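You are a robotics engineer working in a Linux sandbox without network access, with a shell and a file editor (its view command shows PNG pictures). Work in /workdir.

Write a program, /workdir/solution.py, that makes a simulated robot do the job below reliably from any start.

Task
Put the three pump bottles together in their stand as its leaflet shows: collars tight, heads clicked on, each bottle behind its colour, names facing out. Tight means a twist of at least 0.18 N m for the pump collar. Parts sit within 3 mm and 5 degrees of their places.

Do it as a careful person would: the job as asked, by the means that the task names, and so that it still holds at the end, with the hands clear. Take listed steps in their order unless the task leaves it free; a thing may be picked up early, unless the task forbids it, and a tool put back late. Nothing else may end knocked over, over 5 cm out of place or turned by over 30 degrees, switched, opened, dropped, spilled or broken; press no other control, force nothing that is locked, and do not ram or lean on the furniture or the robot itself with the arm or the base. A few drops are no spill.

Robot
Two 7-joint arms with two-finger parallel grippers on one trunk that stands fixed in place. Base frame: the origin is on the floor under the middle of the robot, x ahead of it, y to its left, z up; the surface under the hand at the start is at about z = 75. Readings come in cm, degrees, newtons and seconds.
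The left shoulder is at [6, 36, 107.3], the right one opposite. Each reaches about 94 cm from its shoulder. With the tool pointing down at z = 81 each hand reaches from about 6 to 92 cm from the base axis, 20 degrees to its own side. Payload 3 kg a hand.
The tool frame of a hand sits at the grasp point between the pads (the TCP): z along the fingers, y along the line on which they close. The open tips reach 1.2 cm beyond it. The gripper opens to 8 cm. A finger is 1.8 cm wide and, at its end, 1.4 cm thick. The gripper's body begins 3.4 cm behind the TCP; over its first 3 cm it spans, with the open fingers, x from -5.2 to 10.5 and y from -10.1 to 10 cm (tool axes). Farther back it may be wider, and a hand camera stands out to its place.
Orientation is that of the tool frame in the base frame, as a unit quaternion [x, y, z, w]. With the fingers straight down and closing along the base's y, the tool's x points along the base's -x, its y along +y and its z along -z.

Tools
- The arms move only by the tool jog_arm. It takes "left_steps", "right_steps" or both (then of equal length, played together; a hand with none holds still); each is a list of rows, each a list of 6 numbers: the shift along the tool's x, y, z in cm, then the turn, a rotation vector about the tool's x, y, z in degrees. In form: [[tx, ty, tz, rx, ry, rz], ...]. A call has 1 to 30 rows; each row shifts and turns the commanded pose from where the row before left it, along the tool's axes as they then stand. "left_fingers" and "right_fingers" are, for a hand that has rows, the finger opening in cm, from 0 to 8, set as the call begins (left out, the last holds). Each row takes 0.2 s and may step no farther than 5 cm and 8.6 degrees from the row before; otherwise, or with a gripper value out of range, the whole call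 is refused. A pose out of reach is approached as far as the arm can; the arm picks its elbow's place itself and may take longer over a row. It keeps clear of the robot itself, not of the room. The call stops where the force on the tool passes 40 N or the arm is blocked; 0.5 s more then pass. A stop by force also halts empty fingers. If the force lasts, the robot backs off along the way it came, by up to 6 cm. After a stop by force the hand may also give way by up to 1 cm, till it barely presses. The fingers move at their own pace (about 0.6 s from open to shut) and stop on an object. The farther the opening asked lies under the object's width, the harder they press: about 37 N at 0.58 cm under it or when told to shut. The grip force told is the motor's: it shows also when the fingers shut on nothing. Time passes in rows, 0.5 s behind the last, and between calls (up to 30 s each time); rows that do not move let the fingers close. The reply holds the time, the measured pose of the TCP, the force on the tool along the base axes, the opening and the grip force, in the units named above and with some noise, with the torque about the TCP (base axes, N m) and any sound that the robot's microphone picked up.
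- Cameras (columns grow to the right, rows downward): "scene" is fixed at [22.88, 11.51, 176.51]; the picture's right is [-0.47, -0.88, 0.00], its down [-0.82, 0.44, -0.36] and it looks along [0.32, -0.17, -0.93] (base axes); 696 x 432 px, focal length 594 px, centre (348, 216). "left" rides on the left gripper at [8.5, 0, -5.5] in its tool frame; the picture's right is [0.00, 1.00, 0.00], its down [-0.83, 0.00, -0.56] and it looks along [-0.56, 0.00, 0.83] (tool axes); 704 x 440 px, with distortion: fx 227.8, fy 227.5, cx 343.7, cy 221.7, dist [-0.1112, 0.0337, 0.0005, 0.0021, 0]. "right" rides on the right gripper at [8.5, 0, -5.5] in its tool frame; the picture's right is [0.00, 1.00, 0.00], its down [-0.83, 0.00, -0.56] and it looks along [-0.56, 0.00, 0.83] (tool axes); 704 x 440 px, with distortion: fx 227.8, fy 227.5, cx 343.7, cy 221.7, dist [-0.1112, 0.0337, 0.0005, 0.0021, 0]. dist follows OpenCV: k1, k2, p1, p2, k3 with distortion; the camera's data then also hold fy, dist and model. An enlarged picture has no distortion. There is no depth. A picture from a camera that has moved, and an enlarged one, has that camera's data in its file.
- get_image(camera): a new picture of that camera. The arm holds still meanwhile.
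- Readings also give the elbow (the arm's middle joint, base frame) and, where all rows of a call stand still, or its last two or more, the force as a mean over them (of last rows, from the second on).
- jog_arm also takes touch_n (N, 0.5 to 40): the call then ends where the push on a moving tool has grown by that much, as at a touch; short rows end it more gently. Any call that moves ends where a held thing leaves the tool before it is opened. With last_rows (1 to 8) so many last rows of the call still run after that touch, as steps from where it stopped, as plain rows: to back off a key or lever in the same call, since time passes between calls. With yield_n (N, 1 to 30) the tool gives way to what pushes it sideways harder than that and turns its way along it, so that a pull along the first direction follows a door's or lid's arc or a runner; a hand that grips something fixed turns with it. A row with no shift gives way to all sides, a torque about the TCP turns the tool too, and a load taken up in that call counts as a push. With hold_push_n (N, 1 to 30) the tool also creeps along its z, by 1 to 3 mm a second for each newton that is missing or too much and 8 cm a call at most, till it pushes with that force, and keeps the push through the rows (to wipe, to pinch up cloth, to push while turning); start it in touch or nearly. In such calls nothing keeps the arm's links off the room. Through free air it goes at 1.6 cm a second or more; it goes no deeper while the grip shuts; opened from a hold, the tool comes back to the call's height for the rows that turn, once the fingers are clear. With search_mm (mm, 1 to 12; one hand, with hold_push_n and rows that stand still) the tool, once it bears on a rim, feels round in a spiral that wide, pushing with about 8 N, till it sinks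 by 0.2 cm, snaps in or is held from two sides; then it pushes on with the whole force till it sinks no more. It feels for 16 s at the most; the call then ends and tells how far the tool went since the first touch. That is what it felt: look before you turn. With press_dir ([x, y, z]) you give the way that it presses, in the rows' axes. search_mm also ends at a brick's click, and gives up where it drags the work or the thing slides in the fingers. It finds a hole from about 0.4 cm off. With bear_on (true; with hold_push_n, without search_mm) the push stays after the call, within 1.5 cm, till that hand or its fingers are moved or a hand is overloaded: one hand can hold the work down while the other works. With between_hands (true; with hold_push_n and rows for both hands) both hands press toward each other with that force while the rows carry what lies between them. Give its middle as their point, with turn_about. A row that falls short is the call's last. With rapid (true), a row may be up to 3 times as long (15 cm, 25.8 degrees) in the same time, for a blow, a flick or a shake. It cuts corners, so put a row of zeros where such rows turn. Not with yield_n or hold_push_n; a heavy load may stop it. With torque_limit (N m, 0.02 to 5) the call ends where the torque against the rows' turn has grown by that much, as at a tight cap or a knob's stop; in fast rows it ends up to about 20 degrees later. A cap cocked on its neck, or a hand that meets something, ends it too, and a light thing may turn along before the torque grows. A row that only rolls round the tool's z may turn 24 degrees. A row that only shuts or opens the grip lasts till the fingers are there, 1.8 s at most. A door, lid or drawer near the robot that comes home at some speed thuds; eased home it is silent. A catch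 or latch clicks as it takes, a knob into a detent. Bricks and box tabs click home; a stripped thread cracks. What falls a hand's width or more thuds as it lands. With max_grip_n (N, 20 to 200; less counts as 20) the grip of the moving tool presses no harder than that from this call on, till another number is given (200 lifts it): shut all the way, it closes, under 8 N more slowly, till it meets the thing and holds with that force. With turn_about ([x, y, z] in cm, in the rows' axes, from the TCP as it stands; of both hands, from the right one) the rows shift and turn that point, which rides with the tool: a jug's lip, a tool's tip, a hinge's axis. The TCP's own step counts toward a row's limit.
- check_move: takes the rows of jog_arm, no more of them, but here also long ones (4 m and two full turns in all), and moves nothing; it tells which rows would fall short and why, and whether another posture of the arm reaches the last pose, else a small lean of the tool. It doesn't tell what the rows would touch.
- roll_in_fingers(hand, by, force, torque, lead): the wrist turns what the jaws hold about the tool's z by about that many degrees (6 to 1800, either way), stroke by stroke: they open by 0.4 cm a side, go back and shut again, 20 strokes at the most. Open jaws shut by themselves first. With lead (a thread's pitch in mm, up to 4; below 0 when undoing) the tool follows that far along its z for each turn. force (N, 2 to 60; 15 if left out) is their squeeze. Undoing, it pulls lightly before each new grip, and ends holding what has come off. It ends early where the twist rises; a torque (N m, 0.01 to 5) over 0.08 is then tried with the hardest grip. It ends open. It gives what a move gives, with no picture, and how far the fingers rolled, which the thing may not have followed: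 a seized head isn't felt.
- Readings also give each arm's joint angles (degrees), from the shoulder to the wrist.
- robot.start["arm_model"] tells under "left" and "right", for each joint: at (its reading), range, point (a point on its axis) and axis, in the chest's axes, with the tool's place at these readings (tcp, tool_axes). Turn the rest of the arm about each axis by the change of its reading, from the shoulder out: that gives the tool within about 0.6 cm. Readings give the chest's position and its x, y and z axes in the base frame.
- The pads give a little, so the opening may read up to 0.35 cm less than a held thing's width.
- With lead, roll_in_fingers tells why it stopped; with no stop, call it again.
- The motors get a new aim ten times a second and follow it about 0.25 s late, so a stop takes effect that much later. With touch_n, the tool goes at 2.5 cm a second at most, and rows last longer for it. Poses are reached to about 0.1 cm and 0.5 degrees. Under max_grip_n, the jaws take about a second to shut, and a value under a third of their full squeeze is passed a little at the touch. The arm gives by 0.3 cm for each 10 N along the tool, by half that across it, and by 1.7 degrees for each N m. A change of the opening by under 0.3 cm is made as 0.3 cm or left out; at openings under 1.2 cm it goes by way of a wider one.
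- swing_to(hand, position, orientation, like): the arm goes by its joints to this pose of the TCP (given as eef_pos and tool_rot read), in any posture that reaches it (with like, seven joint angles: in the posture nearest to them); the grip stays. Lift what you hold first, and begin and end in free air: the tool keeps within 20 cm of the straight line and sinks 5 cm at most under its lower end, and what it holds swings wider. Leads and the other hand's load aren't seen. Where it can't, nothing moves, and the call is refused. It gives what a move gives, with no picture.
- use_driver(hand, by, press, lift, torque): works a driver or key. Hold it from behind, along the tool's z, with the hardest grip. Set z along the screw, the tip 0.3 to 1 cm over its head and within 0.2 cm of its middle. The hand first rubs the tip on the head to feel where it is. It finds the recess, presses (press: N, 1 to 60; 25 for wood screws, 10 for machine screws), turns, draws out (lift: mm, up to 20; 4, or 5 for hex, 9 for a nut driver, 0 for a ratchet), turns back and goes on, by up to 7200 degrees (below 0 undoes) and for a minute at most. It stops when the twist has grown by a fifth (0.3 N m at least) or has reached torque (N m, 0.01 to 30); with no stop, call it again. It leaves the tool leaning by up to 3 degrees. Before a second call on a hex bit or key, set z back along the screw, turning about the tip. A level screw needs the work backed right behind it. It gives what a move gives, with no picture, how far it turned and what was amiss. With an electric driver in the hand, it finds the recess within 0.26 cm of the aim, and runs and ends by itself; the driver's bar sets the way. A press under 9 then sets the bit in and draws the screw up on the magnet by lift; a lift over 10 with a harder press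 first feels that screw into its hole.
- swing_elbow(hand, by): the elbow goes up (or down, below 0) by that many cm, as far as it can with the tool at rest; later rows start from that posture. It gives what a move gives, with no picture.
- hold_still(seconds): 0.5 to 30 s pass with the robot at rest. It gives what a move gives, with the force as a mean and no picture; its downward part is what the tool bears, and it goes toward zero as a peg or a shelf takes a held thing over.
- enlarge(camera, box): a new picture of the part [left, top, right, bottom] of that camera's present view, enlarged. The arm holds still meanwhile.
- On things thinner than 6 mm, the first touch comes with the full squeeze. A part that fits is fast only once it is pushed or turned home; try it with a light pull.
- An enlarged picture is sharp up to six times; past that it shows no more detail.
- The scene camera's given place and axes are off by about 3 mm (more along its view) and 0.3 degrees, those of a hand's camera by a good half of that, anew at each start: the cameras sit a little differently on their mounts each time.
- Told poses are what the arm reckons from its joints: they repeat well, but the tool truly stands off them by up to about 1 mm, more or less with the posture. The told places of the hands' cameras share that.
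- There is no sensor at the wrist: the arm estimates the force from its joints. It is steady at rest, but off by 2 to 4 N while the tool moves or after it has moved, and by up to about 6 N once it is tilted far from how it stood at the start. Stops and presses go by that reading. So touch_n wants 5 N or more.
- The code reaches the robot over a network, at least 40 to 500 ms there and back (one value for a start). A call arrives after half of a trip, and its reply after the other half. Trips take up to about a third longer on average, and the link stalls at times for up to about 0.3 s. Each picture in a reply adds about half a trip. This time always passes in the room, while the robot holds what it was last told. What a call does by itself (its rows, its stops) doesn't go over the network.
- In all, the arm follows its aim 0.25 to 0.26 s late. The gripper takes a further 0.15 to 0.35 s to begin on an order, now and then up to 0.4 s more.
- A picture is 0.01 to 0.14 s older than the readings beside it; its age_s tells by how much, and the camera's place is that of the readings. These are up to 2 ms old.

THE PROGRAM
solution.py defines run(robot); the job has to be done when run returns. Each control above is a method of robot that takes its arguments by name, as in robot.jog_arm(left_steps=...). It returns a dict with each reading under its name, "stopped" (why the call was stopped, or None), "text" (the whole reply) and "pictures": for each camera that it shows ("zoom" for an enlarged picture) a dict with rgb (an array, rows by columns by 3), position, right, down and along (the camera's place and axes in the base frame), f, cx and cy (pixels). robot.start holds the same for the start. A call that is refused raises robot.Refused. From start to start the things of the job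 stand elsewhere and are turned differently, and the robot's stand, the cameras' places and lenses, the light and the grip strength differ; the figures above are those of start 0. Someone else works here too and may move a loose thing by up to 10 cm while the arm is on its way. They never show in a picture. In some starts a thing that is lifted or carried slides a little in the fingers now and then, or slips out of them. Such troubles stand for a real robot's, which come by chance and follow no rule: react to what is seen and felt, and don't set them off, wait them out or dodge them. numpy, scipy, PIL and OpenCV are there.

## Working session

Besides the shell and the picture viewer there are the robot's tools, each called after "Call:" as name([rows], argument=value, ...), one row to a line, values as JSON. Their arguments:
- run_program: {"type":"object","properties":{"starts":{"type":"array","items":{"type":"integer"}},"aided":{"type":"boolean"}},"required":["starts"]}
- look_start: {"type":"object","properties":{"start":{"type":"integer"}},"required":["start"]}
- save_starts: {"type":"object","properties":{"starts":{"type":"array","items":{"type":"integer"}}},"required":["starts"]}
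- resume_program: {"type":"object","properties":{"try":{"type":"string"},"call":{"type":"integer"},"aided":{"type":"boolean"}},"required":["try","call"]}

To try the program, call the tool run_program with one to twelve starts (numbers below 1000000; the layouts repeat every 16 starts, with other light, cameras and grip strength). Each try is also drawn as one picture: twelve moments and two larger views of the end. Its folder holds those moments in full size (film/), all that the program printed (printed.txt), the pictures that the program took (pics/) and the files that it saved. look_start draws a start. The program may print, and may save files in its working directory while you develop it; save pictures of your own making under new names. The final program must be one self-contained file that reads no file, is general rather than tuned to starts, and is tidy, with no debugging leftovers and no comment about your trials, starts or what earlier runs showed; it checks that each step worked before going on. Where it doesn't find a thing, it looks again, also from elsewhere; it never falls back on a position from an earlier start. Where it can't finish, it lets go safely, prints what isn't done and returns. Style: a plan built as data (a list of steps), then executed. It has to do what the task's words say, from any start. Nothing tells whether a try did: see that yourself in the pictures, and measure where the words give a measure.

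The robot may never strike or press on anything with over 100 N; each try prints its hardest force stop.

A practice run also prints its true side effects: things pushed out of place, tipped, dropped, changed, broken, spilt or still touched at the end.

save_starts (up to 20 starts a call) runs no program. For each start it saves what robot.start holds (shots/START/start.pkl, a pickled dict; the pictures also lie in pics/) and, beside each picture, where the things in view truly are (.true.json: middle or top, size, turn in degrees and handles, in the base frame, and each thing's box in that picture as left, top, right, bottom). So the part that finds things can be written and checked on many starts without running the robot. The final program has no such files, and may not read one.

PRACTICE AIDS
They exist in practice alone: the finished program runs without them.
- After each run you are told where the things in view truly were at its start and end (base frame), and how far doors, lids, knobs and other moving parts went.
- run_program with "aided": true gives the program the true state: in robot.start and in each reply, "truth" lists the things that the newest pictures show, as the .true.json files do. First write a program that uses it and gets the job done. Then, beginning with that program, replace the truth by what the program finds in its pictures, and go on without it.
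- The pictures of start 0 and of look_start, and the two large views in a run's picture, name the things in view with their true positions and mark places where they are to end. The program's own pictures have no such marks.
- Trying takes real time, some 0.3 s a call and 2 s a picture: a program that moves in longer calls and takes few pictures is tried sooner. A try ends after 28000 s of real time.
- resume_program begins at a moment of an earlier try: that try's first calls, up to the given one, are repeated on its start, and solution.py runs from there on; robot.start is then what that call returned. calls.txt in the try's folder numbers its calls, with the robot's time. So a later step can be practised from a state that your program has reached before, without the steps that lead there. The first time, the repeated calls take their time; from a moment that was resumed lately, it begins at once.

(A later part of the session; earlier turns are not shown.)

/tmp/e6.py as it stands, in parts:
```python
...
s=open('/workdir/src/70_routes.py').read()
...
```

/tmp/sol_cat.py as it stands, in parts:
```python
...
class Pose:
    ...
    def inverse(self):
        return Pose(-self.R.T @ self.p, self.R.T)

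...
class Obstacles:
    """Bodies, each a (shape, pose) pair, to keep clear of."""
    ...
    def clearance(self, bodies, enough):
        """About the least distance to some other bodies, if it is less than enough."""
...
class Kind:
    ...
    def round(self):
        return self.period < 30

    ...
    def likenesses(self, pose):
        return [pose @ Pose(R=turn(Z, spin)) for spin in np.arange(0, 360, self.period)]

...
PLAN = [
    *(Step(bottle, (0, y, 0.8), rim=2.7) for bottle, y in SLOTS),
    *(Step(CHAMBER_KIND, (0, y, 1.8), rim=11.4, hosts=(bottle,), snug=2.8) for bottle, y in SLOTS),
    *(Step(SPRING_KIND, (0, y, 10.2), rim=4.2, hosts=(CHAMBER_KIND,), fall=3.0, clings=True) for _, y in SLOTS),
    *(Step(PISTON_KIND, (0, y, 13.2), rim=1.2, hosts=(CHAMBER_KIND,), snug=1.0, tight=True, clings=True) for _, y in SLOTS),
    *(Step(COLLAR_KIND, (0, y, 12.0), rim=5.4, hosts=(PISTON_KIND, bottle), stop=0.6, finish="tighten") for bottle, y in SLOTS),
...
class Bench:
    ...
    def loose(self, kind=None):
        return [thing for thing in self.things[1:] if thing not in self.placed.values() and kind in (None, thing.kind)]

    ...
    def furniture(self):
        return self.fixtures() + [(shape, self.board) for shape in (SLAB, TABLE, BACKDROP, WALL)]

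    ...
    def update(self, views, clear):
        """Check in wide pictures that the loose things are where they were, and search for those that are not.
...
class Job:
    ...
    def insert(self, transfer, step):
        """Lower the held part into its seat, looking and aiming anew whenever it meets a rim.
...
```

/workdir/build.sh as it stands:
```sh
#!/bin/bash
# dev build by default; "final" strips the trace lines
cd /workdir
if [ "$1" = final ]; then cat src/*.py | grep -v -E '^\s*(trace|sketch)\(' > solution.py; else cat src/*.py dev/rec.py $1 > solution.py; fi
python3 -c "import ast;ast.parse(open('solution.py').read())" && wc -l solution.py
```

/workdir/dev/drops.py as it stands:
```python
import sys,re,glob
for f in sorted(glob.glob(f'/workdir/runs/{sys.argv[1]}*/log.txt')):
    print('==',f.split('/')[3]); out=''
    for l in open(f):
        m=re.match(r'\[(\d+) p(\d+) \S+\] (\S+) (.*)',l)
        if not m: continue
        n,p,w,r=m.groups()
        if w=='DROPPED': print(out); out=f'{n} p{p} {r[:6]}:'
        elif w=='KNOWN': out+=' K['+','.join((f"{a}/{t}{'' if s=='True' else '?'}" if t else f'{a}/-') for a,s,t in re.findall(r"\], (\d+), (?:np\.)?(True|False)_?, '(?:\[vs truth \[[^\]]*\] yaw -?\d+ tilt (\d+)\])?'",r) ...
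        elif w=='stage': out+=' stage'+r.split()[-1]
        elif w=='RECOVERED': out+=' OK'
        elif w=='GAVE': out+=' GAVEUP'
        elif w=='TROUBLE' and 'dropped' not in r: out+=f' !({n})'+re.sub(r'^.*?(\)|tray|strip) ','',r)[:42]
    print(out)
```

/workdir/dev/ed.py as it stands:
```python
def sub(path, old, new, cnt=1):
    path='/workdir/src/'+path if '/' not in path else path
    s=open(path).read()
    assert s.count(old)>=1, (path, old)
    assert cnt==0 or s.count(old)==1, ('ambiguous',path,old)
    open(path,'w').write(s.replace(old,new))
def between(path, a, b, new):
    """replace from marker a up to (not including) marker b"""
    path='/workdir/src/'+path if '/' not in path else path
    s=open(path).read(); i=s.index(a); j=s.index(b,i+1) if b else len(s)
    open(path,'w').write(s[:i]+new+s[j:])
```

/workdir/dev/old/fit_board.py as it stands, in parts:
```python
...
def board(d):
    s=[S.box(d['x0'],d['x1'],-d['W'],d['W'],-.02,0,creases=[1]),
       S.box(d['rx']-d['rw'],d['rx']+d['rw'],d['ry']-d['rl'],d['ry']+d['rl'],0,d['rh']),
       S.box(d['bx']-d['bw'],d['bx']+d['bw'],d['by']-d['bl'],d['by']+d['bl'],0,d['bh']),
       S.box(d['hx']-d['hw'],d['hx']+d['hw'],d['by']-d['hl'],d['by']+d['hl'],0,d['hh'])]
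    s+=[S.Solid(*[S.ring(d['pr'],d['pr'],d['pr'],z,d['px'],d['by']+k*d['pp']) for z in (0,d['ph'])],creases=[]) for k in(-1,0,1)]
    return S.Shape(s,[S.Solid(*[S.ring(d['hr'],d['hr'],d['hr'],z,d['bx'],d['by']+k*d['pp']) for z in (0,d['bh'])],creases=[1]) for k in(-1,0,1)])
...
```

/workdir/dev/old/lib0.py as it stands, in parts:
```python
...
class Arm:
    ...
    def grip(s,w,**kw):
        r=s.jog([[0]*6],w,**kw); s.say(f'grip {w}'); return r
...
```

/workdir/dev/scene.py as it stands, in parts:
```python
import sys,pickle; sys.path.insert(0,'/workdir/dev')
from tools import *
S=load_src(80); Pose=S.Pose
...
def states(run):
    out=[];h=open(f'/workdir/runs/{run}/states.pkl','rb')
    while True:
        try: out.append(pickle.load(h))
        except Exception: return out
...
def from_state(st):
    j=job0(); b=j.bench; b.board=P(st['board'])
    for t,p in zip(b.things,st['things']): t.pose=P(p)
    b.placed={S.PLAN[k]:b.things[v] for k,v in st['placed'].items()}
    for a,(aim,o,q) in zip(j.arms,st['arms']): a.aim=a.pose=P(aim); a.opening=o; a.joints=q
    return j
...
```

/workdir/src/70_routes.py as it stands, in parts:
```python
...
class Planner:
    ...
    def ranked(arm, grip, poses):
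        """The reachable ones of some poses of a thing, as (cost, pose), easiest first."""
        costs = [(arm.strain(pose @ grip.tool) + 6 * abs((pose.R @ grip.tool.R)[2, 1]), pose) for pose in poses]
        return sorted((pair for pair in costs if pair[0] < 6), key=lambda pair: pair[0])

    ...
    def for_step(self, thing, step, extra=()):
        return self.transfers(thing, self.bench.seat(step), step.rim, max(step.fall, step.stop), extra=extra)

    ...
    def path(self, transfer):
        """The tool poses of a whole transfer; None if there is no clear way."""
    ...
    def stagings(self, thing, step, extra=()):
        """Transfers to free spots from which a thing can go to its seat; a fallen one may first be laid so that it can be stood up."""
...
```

Call:
run_program(starts=[96,98,101,105], aided=true)

```text
start 96: the program ran to its end; ended at 1561 s after 960 calls; force stops 0; side effects: none; picture: runs/029_start96/film.png
truly, at the start (base frame, cm): refill bottle middle [66.0, 8.5, 82.4], turned -90.0 degrees; pump chamber middle [66.0, -26.5, 82.5], turned -90.0 degrees; pump spring middle [51.9, 2.8, 77.7], turned -165.0 degrees; pump piston middle [56.8, 5.5, 78.3], turned -48.0 degrees; refill bottle middle [66.0, 16.9, 82.4], turned -86.0 degrees; pump chamber middle [66.0, -34.0, 82.5], turned -90.0 degrees; pump spring middle [41.2, 20.8, 77.7], turned 23.0 degrees; pump piston middle [40.6, 17.7, 78.3], turned -146.0 degrees; refill bottle middle [65.5, 26.5, 82.4], turned -82.0 degrees; pump chamber middle [66.0, -41.5, 82.5], turned -90.0 degrees; pump spring middle [60.6, 16.4, 77.7], turned 20.0 degrees; pump piston middle [48.1, 5.2, 78.3], turned -31.0 degrees; drip tray middle [46.5, -10.5, 77.0], turned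 -54.0 degrees; name strip middle [43.5, 16.0, 77.6], turned -90.0 degrees; pump collar middle [57.0, -26.5, 77.6], turned -90.0 degrees; pump head middle [47.1, -26.5, 77.2], turned -90.0 degrees
truly, at the end (base frame, cm): refill bottle middle [66.5, 8.1, 82.4], turned -90.0 degrees; pump chamber middle [66.0, -26.5, 82.5], turned -90.0 degrees; pump spring middle [51.9, 3.5, 77.7], turned -150.0 degrees; pump piston middle [41.9, -14.1, 78.3], turned -46.0 degrees; refill bottle middle [66.4, 15.5, 82.4], turned -84.0 degrees; pump chamber middle [46.8, -22.0, 77.0], turned -72.0 degrees; pump spring middle [38.8, 17.0, 75.6], turned 1.0 degrees; pump piston middle [41.9, 0.9, 78.3], turned -146.0 degrees; refill bottle middle [66.0, 27.1, 82.4], turned -82.0 degrees; pump chamber middle [66.0, -41.5, 82.5], turned -90.0 degrees; pump spring middle [46.8, 1.0, 77.7], turned 110.0 degrees; pump piston middle [44.3, 3.5, 78.3], turned -31.0 degrees; drip tray middle [46.5, -10.5, 77.0], turned -54.0 degrees; name strip middle [43.5, 16.0, 77.6], turned -90.0 degrees; pump collar middle [57.0, -26.5, 77.6], turned -90.0 degrees; pump head middle [47.1, -26.5, 77.2], turned -90.0 degrees
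Not done: put in the amber bottle, put in the cream bottle, put in the blue bottle, put in the chamber (left), put in the chamber (middle), put in the chamber (right), put in the spring (left), put in the spring (middle), put in the spring (right), put in the piston (left), put in the piston (middle), put in the piston (right), tighten the collar (left), tighten the collar (middle), tighten the collar (right), click on the head (left), click on the head (middle), click on the head (right), put in the drip tray, put in the name strip

start 98: the program ran to its end; ended at 1984 s after 1092 calls; force stops 0; side effects: none; picture: runs/029_start98/film.png
truly, at the start (base frame, cm): refill bottle middle [61.0, 13.5, 82.4], turned -90.0 degrees; pump chamber middle [61.0, -21.5, 82.5], turned -90.0 degrees; pump spring middle [41.4, 16.6, 77.7], turned -12.0 degrees; pump piston middle [41.1, 26.8, 78.3], turned 110.0 degrees; refill bottle middle [61.0, 21.9, 82.4], turned -86.0 degrees; pump chamber middle [61.0, -29.0, 82.5], turned -90.0 degrees; pump spring middle [52.2, 34.6, 77.7], turned 128.0 degrees; pump piston middle [36.4, 0.7, 78.3], turned -17.0 degrees; refill bottle middle [61.0, 30.3, 82.4], turned -93.0 degrees; pump chamber middle [61.0, -36.5, 82.5], turned -90.0 degrees; pump spring middle [40.1, 35.1, 77.7], turned -55.0 degrees; pump piston middle [53.8, 13.3, 78.3], turned 70.0 degrees; drip tray middle [42.3, -1.3, 77.0], turned 98.0 degrees; name strip middle [38.5, 21.0, 77.6], turned -90.0 degrees; pump collar middle [51.8, -23.3, 77.6], turned -93.0 degrees; pump head middle [42.1, -21.5, 77.2], turned -90.0 degrees
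truly, at the end (base frame, cm): refill bottle middle [60.1, 12.6, 82.4], turned -90.0 degrees; pump chamber middle [61.0, -21.5, 82.5], turned -89.0 degrees; pump spring middle [37.0, -6.5, 77.7], turned -11.0 degrees; pump piston middle [47.1, 1.0, 78.3], turned 108.0 degrees; refill bottle middle [62.1, 21.1, 82.4], turned -90.0 degrees; pump chamber middle [64.9, -23.6, 77.0], turned -6.0 degrees; pump spring middle [37.2, -14.0, 77.7], turned 127.0 degrees; pump piston middle [37.1, -1.5, 78.3], turned -16.0 degrees; refill bottle middle [61.0, 30.5, 82.4], turned -94.0 degrees; pump chamber middle [61.0, -36.5, 82.5], turned -90.0 degrees; pump spring middle [40.2, 37.6, 75.6], turned 9.0 degrees; pump piston middle [47.1, -4.0, 78.3], turned 71.0 degrees; drip tray middle [42.3, -1.3, 77.0], turned 98.0 degrees; name strip middle [38.5, 21.0, 77.6], turned -90.0 degrees; pump collar middle [51.8, -23.3, 77.6], turned -93.0 degrees; pump head middle [42.1, -21.5, 77.2], turned -90.0 degrees
Not done: put in the amber bottle, put in the cream bottle, put in the blue bottle, put in the chamber (left), put in the chamber (middle), put in the chamber (right), put in the spring (left), put in the spring (middle), put in the spring (right), put in the piston (left), put in the piston (middle), put in the piston (right), tighten the collar (left), tighten the collar (middle), tighten the collar (right), click on the head (left), click on the head (middle), click on the head (right), put in the drip tray, put in the name strip

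start 101: the program ran to its end; ended at 1442 s after 899 calls; force stops 0; side effects: none; picture: runs/029_start101/film.png
truly, at the start (base frame, cm): refill bottle middle [61.0, 18.5, 82.4], turned -90.0 degrees; pump chamber middle [61.0, -16.5, 82.5], turned -90.0 degrees; pump spring middle [45.3, -2.0, 77.7], turned 24.0 degrees; pump piston middle [52.9, 28.0, 78.3], turned -66.0 degrees; refill bottle middle [61.0, 26.9, 82.4], turned -86.0 degrees; pump chamber middle [61.0, -24.0, 82.5], turned -90.0 degrees; pump spring middle [35.1, 9.2, 77.7], turned -136.0 degrees; pump piston middle [48.3, 37.5, 78.3], turned 13.0 degrees; refill bottle middle [59.7, 35.7, 82.4], turned -77.0 degrees; pump chamber middle [61.0, -31.5, 82.5], turned -90.0 degrees; pump spring middle [45.1, 37.6, 77.7], turned 168.0 degrees; pump piston middle [54.4, 18.6, 78.3], turned -4.0 degrees; drip tray middle [35.2, -3.3, 77.0], turned -95.0 degrees; name strip middle [38.5, 26.0, 77.6], turned -90.0 degrees; pump collar middle [51.1, -16.4, 77.6], turned -36.0 degrees; pump head middle [42.1, -16.5, 77.2], turned -90.0 degrees
truly, at the end (base frame, cm): refill bottle middle [60.4, 18.6, 82.4], turned -90.0 degrees; pump chamber middle [67.0, -22.7, 76.5], turned 21.0 degrees; pump spring middle [44.6, -1.4, 77.7], turned 24.0 degrees; pump piston middle [42.0, 11.0, 78.3], turned 174.0 degrees; refill bottle middle [61.4, 26.6, 82.4], turned -87.0 degrees; pump chamber middle [61.0, -24.0, 82.5], turned -90.0 degrees; pump spring middle [32.9, 9.0, 75.6], turned 122.0 degrees; pump piston middle [41.9, -9.0, 78.3], turned 13.0 degrees; refill bottle middle [59.2, 35.8, 82.4], turned -78.0 degrees; pump chamber middle [63.8, -39.2, 76.5], turned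 55.0 degrees; pump spring middle [44.5, 6.0, 77.7], turned -147.0 degrees; pump piston middle [47.1, 0.9, 78.3], turned 131.0 degrees; drip tray middle [35.2, -3.3, 77.0], turned -95.0 degrees; name strip middle [38.5, 26.0, 77.6], turned -90.0 degrees; pump collar middle [51.1, -16.4, 77.6], turned -36.0 degrees; pump head middle [42.1, -16.5, 77.2], turned -90.0 degrees
Not done: put in the amber bottle, put in the cream bottle, put in the blue bottle, put in the chamber (left), put in the chamber (middle), put in the chamber (right), put in the spring (left), put in the spring (middle), put in the spring (right), put in the piston (left), put in the piston (middle), put in the piston (right), tighten the collar (left), tighten the collar (middle), tighten the collar (right), click on the head (left), click on the head (middle), click on the head (right), put in the drip tray, put in the name strip

start 105: the program ran to its end; ended at 1304 s after 904 calls; force stops 0; side effects: none; picture: runs/029_start105/film.png
truly, at the start (base frame, cm): refill bottle middle [66.0, 3.5, 82.4], turned -90.0 degrees; pump chamber middle [66.0, -31.5, 82.5], turned -90.0 degrees; pump spring middle [60.6, 11.8, 77.7], turned 10.0 degrees; pump piston middle [52.3, -20.7, 78.3], turned 130.0 degrees; refill bottle middle [66.0, 11.9, 82.4], turned -86.0 degrees; pump chamber middle [66.0, -39.0, 82.5], turned -90.0 degrees; pump spring middle [46.4, 26.5, 76.6], turned -32.0 degrees; pump piston middle [56.7, 8.7, 78.3], turned -166.0 degrees; refill bottle middle [66.0, 20.3, 82.4], turned -93.0 degrees; pump chamber middle [66.0, -46.5, 82.5], turned -90.0 degrees; pump spring middle [46.6, 14.5, 77.7], turned -153.0 degrees; pump piston middle [58.7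, 24.6, 78.3], turned -74.0 degrees; drip tray middle [43.9, -18.1, 77.0], turned 113.0 degrees; name strip middle [43.5, 11.0, 77.6], turned -90.0 degrees; pump collar middle [57.0, -31.5, 77.6], turned -90.0 degrees; pump head middle [47.1, -31.5, 77.2], turned -90.0 degrees
truly, at the end (base frame, cm): refill bottle middle [66.3, 3.8, 82.4], turned -90.0 degrees; pump chamber middle [70.4, -38.3, 77.0], turned -172.0 degrees; pump spring middle [44.7, -1.8, 77.7], turned 101.0 degrees; pump piston middle [54.6, 5.8, 78.3], turned 128.0 degrees; refill bottle middle [66.7, 12.4, 82.4], turned -86.0 degrees; pump chamber middle [66.0, -39.0, 82.5], turned -90.0 degrees; pump spring middle [40.5, -4.9, 76.8], turned 121.0 degrees; pump piston middle [54.6, 0.8, 78.3], turned -167.0 degrees; refill bottle middle [65.0, 21.3, 82.4], turned -93.0 degrees; pump chamber middle [50.1, -9.5, 77.0], turned 155.0 degrees; pump spring middle [47.2, 0.9, 77.7], turned -152.0 degrees; pump piston middle [44.2, -9.0, 78.3], turned -42.0 degrees; drip tray middle [43.9, -18.1, 77.0], turned 113.0 degrees; name strip middle [43.5, 11.0, 77.6], turned -90.0 degrees; pump collar middle [57.0, -31.5, 77.6], turned -90.0 degrees; pump head middle [47.1, -31.5, 77.2], turned -90.0 degrees
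Not done: put in the amber bottle, put in the cream bottle, put in the blue bottle, put in the chamber (left), put in the chamber (middle), put in the chamber (right), put in the spring (left), put in the spring (middle), put in the spring (right), put in the piston (left), put in the piston (middle), put in the piston (right), tighten the collar (left), tighten the collar (middle), tighten the collar (right), click on the head (left), click on the head (middle), click on the head (right), put in the drip tray, put in the name strip
```

```bash
cd /workdir; ./build.sh; python3 dev/drops.py 029 | cut -c1-330
```

```text
2152 solution.py
== 029_start101

44 p14 chambe: K[0/0,89/92,0/0] OK
102 p28 chambe: K[92/92,86/92] !(119)neither hand can take the chamber K[89/92,87/92] !(136)neither hand can take the chamber K[88/92,84/-] !(170)neither hand can take the chamber GAVEUP stage5.60 !(179)the chamber is not where it was K[92/92,83/-] !(214)neither hand can take the chamber K[93/92,89/-] !(249)neither hand can take
305 p112 spring: K[0/0,0/0,0/0] OK
377 p126 spring: K[0/0,90/90] OK !(442)neither hand can take the spring K[90/90] !(460)neither hand can take the spring K[89/90] !(477)neither hand can take the spring K[89/90] !(511)neither hand can take the spring GAVEUP
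532 p180 piston: K[0/0,0/0,0/0] OK
601 p194 piston: K[0/0,0/0] OK
672 p208 piston: K[0/0] OK
736 p222 amber : K[0/0] OK
798 p236 cream : K[0/0] OK
857 p250 blue b: K[0/0] OK
== 029_start105

45 p14 chambe: K[0/0,86/85,0/0] OK
104 p28 chambe: K[85/85,88/91] stage6.75 OK !(179)neither hand can take the chamber K[84/85] !(197)neither hand can take the chamber K[86/85] !(214)neither hand can take the chamber K[86/85] !(248)neither hand can take the chamber GAVEUP
268 p77 spring: K[0/0,0/0,91/90] !(302)the fingers met something at the spring K[0/0,0/0,91/90] OK
375 p101 spring: K[0/0,0/0] OK
448 p115 spring: K[0/0] OK
518 p129 piston: K[0/0,0/0,0/0] OK
589 p143 piston: K[0/0,0/0] OK
661 p157 piston: K[0/0] OK
732 p171 amber : K[0/0] OK
795 p185 cream : K[0/0] OK
855 p199 blue b: K[0/0] OK
== 029_start96

44 p14 chambe: K[0/0,0/0,0/0] OK
106 p28 chambe: K[83/85,0/0] !(133)there is no room to take the chamber K[85/85,0/0] OK stage0.00 !(192)the fingers met something at the collar K[85/85] stage0.00
231 p62 collar: K[84/85] stage0.00 stage6.00 OK
355 p82 spring: K[0/0,88/90,0/0] OK
416 p96 spring: K[0/0,87/90] OK !(465)neither hand can take the spring K[63/90] !(492)the spring is not where it was K[88/90] !(511)neither hand can take the spring K[90/90] stage0.00
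566 p144 piston: GAVEUP
586 p146 piston: K[0/0,0/0,0/0] OK
649 p160 piston: K[0/0,0/0] OK
720 p174 piston: K[0/0] OK
786 p188 amber : K[0/0] OK
850 p202 cream : K[0/0] OK
912 p216 blue b: K[0/0] OK
== 029_start98

41 p14 chambe: K[0/0,0/0,0/0] OK
106 p28 chambe: K[89/85?,0/0] OK !(165)neither hand can take the chamber K[86/-] !(200)neither hand can take the chamber K[84/85?] !(234)neither hand can take the chamber K[ None] !(268)no chamber was found GAVEUP
289 p98 spring: K[0/0,0/0,92/90] OK
375 p120 spring: K[0/0,92/90] OK stage6.10
464 p142 spring: K[65/90] !(510)there is no room to take the spring K[67/90] !(554)there is no room to take the spring K[63/90] !(598)there is no room to take the spring GAVEUP
617 p198 piston: K[0/0,0/0,0/0] OK
705 p220 piston: K[0/0,0/0] OK
791 p242 piston: K[0/0] OK
873 p264 amber : K[0/0] OK
952 p286 cream : K[0/0] OK
1032 p308 blue b: K[0/0] OK
```

```bash
cd /workdir; cat > dev/t_stuck.py <<'EOF'
from scene import *
import time
NAMES={id(v):k for k,v in vars(S).items() if isinstance(v,S.Shape)}; NAMES.update({id(s):f'FIX{i}' for i,s in enumerate(S.FIXTURES)})
def first(j,trs):
    for tr in S.islice(trs,30):
        if j.planner.path(tr): return tr
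def explain(j,th):
    b=j.bench; out=[]
    bodies=b.furniture()+b.bodies([th]); obs=[S.Obstacles([x]) for x in bodies]
    for arm in j.arms:
        for g in th.kind.grips:
            for c,pose in j.planner.ranked(arm,g,th.kind.likenesses(th.pose))[:2]:
                tool=pose@g.tool
                if tool.R[2,2]>-0.6: continue
                hb=arm.bodies(tool,g.width+0.6); worst=min((o.clearance([h],0.5),n,NAMES.get(id(x[0]),'?')) for o,x in zip(obs,bodies) for n,h in zip(('fing','palm','cam','wrist'),hb))
                out.append((round(worst[0],2),worst[1:],arm.side[0],round(g.cost,1)))
    return sorted(out,reverse=True)[:4]
for spec in sys.argv[1:]:
    run,n=spec.split(':'); st=[s for s in states('029_start'+run) if s['n']<=int(n)][-1]; step=S.PLAN[st['tag'][1]]
    j=from_state(st); b=j.bench
    for a in j.arms: a.aim=a.pose=a.rest; a.opening=8.0
    for th in b.loose(step.kind):
        if not th.pose: continue
        t0=time.time(); l=b.board.inverse()@th.pose; res=''; p0=th.pose
        for _ in range(5):
            if first(j,j.planner.for_step(th,step)): res+='D'; break
            tr=first(j,j.planner.stagings(th,step))
            if not tr: res+='X'; break
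            res+=('l' if tr.goal.lean>45 else 'u')+'%.1f'%tr.grasp.grip.cost; th.pose=tr.goal
        print(spec,th.kind.name,'foot',l.p.round(1),'axis',l.R[:,2].round(2),res,'%.0fs'%(time.time()-t0),explain(j,th) if 'X' in res else '',flush=True); th.pose=p0
EOF
(./py dev/t_stuck.py 101:119 101:214 105:197 > /tmp/a.txt 2>&1 & ./py dev/t_stuck.py 98:165 101:460 96:511 98:510 96:133 > /tmp/b.txt 2>&1; wait); cat /tmp/a.txt /tmp/b.txt
```

```text
101:214 chamber foot [ 21.1 -37.4  -1. ] axis [-0.3   0.95  0.12] X 2s [(np.float64(-1.98), ('fing', 'BACKDROP'), 'r', 5.8), (np.float64(-1.98), ('fing', 'BACKDROP'), 'r', 5.8), (np.float64(-1.99), ('palm', 'FIX0'), 'r', 2.6), (np.float64(-1.99), ('palm', 'FIX0'), 'l', 2.6)]
98:510 spring foot [-10.5  43.   -1. ] axis [ 0.13 -0.92  0.38] u5.8D 18s 
96:133 chamber foot [  9.2 -32.2   0.2] axis [-1.    0.05  0.08] X 1s [(np.float64(-0.33), ('fing', 'COLLAR'), 'r', 6.2), (np.float64(-0.34), ('fing', 'COLLAR'), 'r', 6.8), (np.float64(-0.34), ('fing', 'COLLAR'), 'r', 6.8), (np.float64(-0.36), ('fing', 'COLLAR'), 'r', 6.1)]
96:133 chamber foot [ 10.5 -32.4   0.2] axis [-0. -0.  1.] D 0s 
```

```bash
cd /workdir; python3 - <<'EOF'
import sys; sys.path.insert(0,'/workdir/dev')
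from ed import *
sub('dev/t_stuck.py',"st=[s for s in states('029_start'+run) if s['n']<=int(n)][-1];","st=[s for s in states('029_start'+run) if s['n']<=int(n) and all(t is not None for t,k in zip(s['things'],S.KIT) if k is S.PLAN[s['tag'][1]].kind)][-1];")
sub('dev/t_stuck.py',"round(worst[0],2)","round(float(worst[0]),2)")
EOF
(./py dev/t_stuck.py 101:119 105:197 > /tmp/a.txt 2>&1 & ./py dev/t_stuck.py 98:165 101:460 96:511 > /tmp/b.txt 2>&1; wait); cat /tmp/a.txt /tmp/b.txt; python3 - <<'EOF'
import cv2,glob,numpy as np
ims=[]
for r,p in(('101',38),('105',60),('98',50),('96',125)):
    fs=sorted(glob.glob(f'/workdir/runs/029_start{r}/pics/*_zoom.png')); print(len(fs))
EOF
grep -n -E "DROPPED|KNOWN" runs/029_start101/log.txt | head -8 | cut -c1-100
```

```text
101:119 chamber foot [ 14.3 -17.9   0.6] axis [ 0.36 -0.93 -0.03] X 2s [(-1.71, ('fing', 'BACKDROP'), 'r', 7.2), (-1.71, ('fing', 'BACKDROP'), 'r', 7.2), (-1.71, ('fing', 'BACKDROP'), 'r', 7.1), (-1.71, ('fing', 'BACKDROP'), 'r', 7.1)]
101:119 chamber foot [  8.2 -37.   -0.1] axis [ 0.82 -0.56  0.07] X 2s [(-0.71, ('palm', 'BACKDROP'), 'r', 6.8), (-0.71, ('palm', 'BACKDROP'), 'r', 6.8), (-0.85, ('palm', 'BACKDROP'), 'r', 6.6), (-0.85, ('palm', 'BACKDROP'), 'r', 6.6)]
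105:197 chamber foot [ 13.7 -18.    0.2] axis [ 0.18 -0.98  0.1 ] X 2s [(-0.34, ('palm', 'BACKDROP'), 'r', 6.2), (-0.4, ('palm', 'CHAMBER'), 'r', 6.2), (-0.49, ('palm', 'BACKDROP'), 'r', 6.1), (-0.49, ('palm', 'BACKDROP'), 'r', 6.1)]
98:165 chamber foot [ 15.4 -26.    0.9] axis [-0.01  1.    0.02] X 2s [(-1.42, ('palm', 'FIX0'), 'r', 7.8), (-1.55, ('palm', 'FIX0'), 'r', 7.6), (-1.65, ('palm', 'BACKDROP'), 'r', 7.8), (-1.65, ('palm', 'BACKDROP'), 'r', 7.8)]
101:460 spring foot [-18.9   7.2  -0.8] axis [ 0.85  0.52 -0.  ] X 3s [(-0.16, ('fing', 'SLAB'), 'r', 6.8), (-0.16, ('fing', 'SLAB'), 'r', 6.8), (-0.24, ('fing', 'TABLE'), 'r', 6.6), (-0.24, ('fing', 'TABLE'), 'r', 6.6)]
96:511 spring foot [-16.8  27.6  -0.7] axis [ 0.   -1.    0.04] X 2s [(-0.44, ('fing', 'SLAB'), 'l', 2.9), (-0.46, ('fing', 'SLAB'), 'l', 2.6), (-0.47, ('fing', 'SLAB'), 'l', 2.2), (-0.48, ('fing', 'SLAB'), 'r', 2.9)]
262
211
328
228
32:[44 p14 78s] DROPPED chamber [ 0.35 -0.33  0.  ]
45:[61 p22 100s] KNOWN [([60.8, -24.0, 76.4], 0, True, '[vs truth [-0.16 -0.01  0.15] yaw 0 tilt 0]'
66:[102 p28 157s] DROPPED chamber [ 0.16 -0.52  0.  ]
79:[119 p36 176s] KNOWN [([64.7, -16.9, 76.9], 92, True, '[vs truth [-0.08 -0.07  0.2 ] yaw 111 tilt
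94:[136 p44 214s] KNOWN [([65.0, -16.8, 76.1], 89, True, '[vs truth [ 0.14 -0.06 -0.22] yaw 111 tilt
118:[170 p60 282s] KNOWN [([58.5, -35.8, 76.1], 88, True, '[vs truth [-0.16 -0.21 -0.13] yaw 145 til
150:[214 p78 384s] KNOWN [([58.8, -35.4, 77.1], 92, True, '[vs truth [-0.05 -0.06  0.38] yaw 145 til
174:[248 p94 466s] KNOWN [([58.8, -35.3, 77.2], 93, True, '[vs truth [-0.08 -0.03  0.42] yaw 145 til
```

```bash
cd /workdir && ls && wc -l src/*.py && ls runs | tail -30
```

```text
build.sh
dev
lg.sh
mont.py
pics
py
runs
shots
solution.py
src
start0
v
   232 src/10_geometry.py
    78 src/20_models.py
   243 src/30_vision.py
   120 src/40_kinds.py
   162 src/50_search.py
   233 src/60_arm.py
   175 src/65_plan.py
   242 src/70_routes.py
   580 src/80_job.py
  2065 total
025_start81
025_start84
025_start86
025_start88
025_start92
025_start95
026_start86
026_start88
026_start92
026_start95
027_start100
027_start103
027_start106
027_start96
028_start112
028_start113
028_start114
028_start115
028_start116
028_start117
028_start118
028_start119
028_start120
028_start121
028_start124
028_start127
029_start101
029_start105
029_start96
029_start98
```

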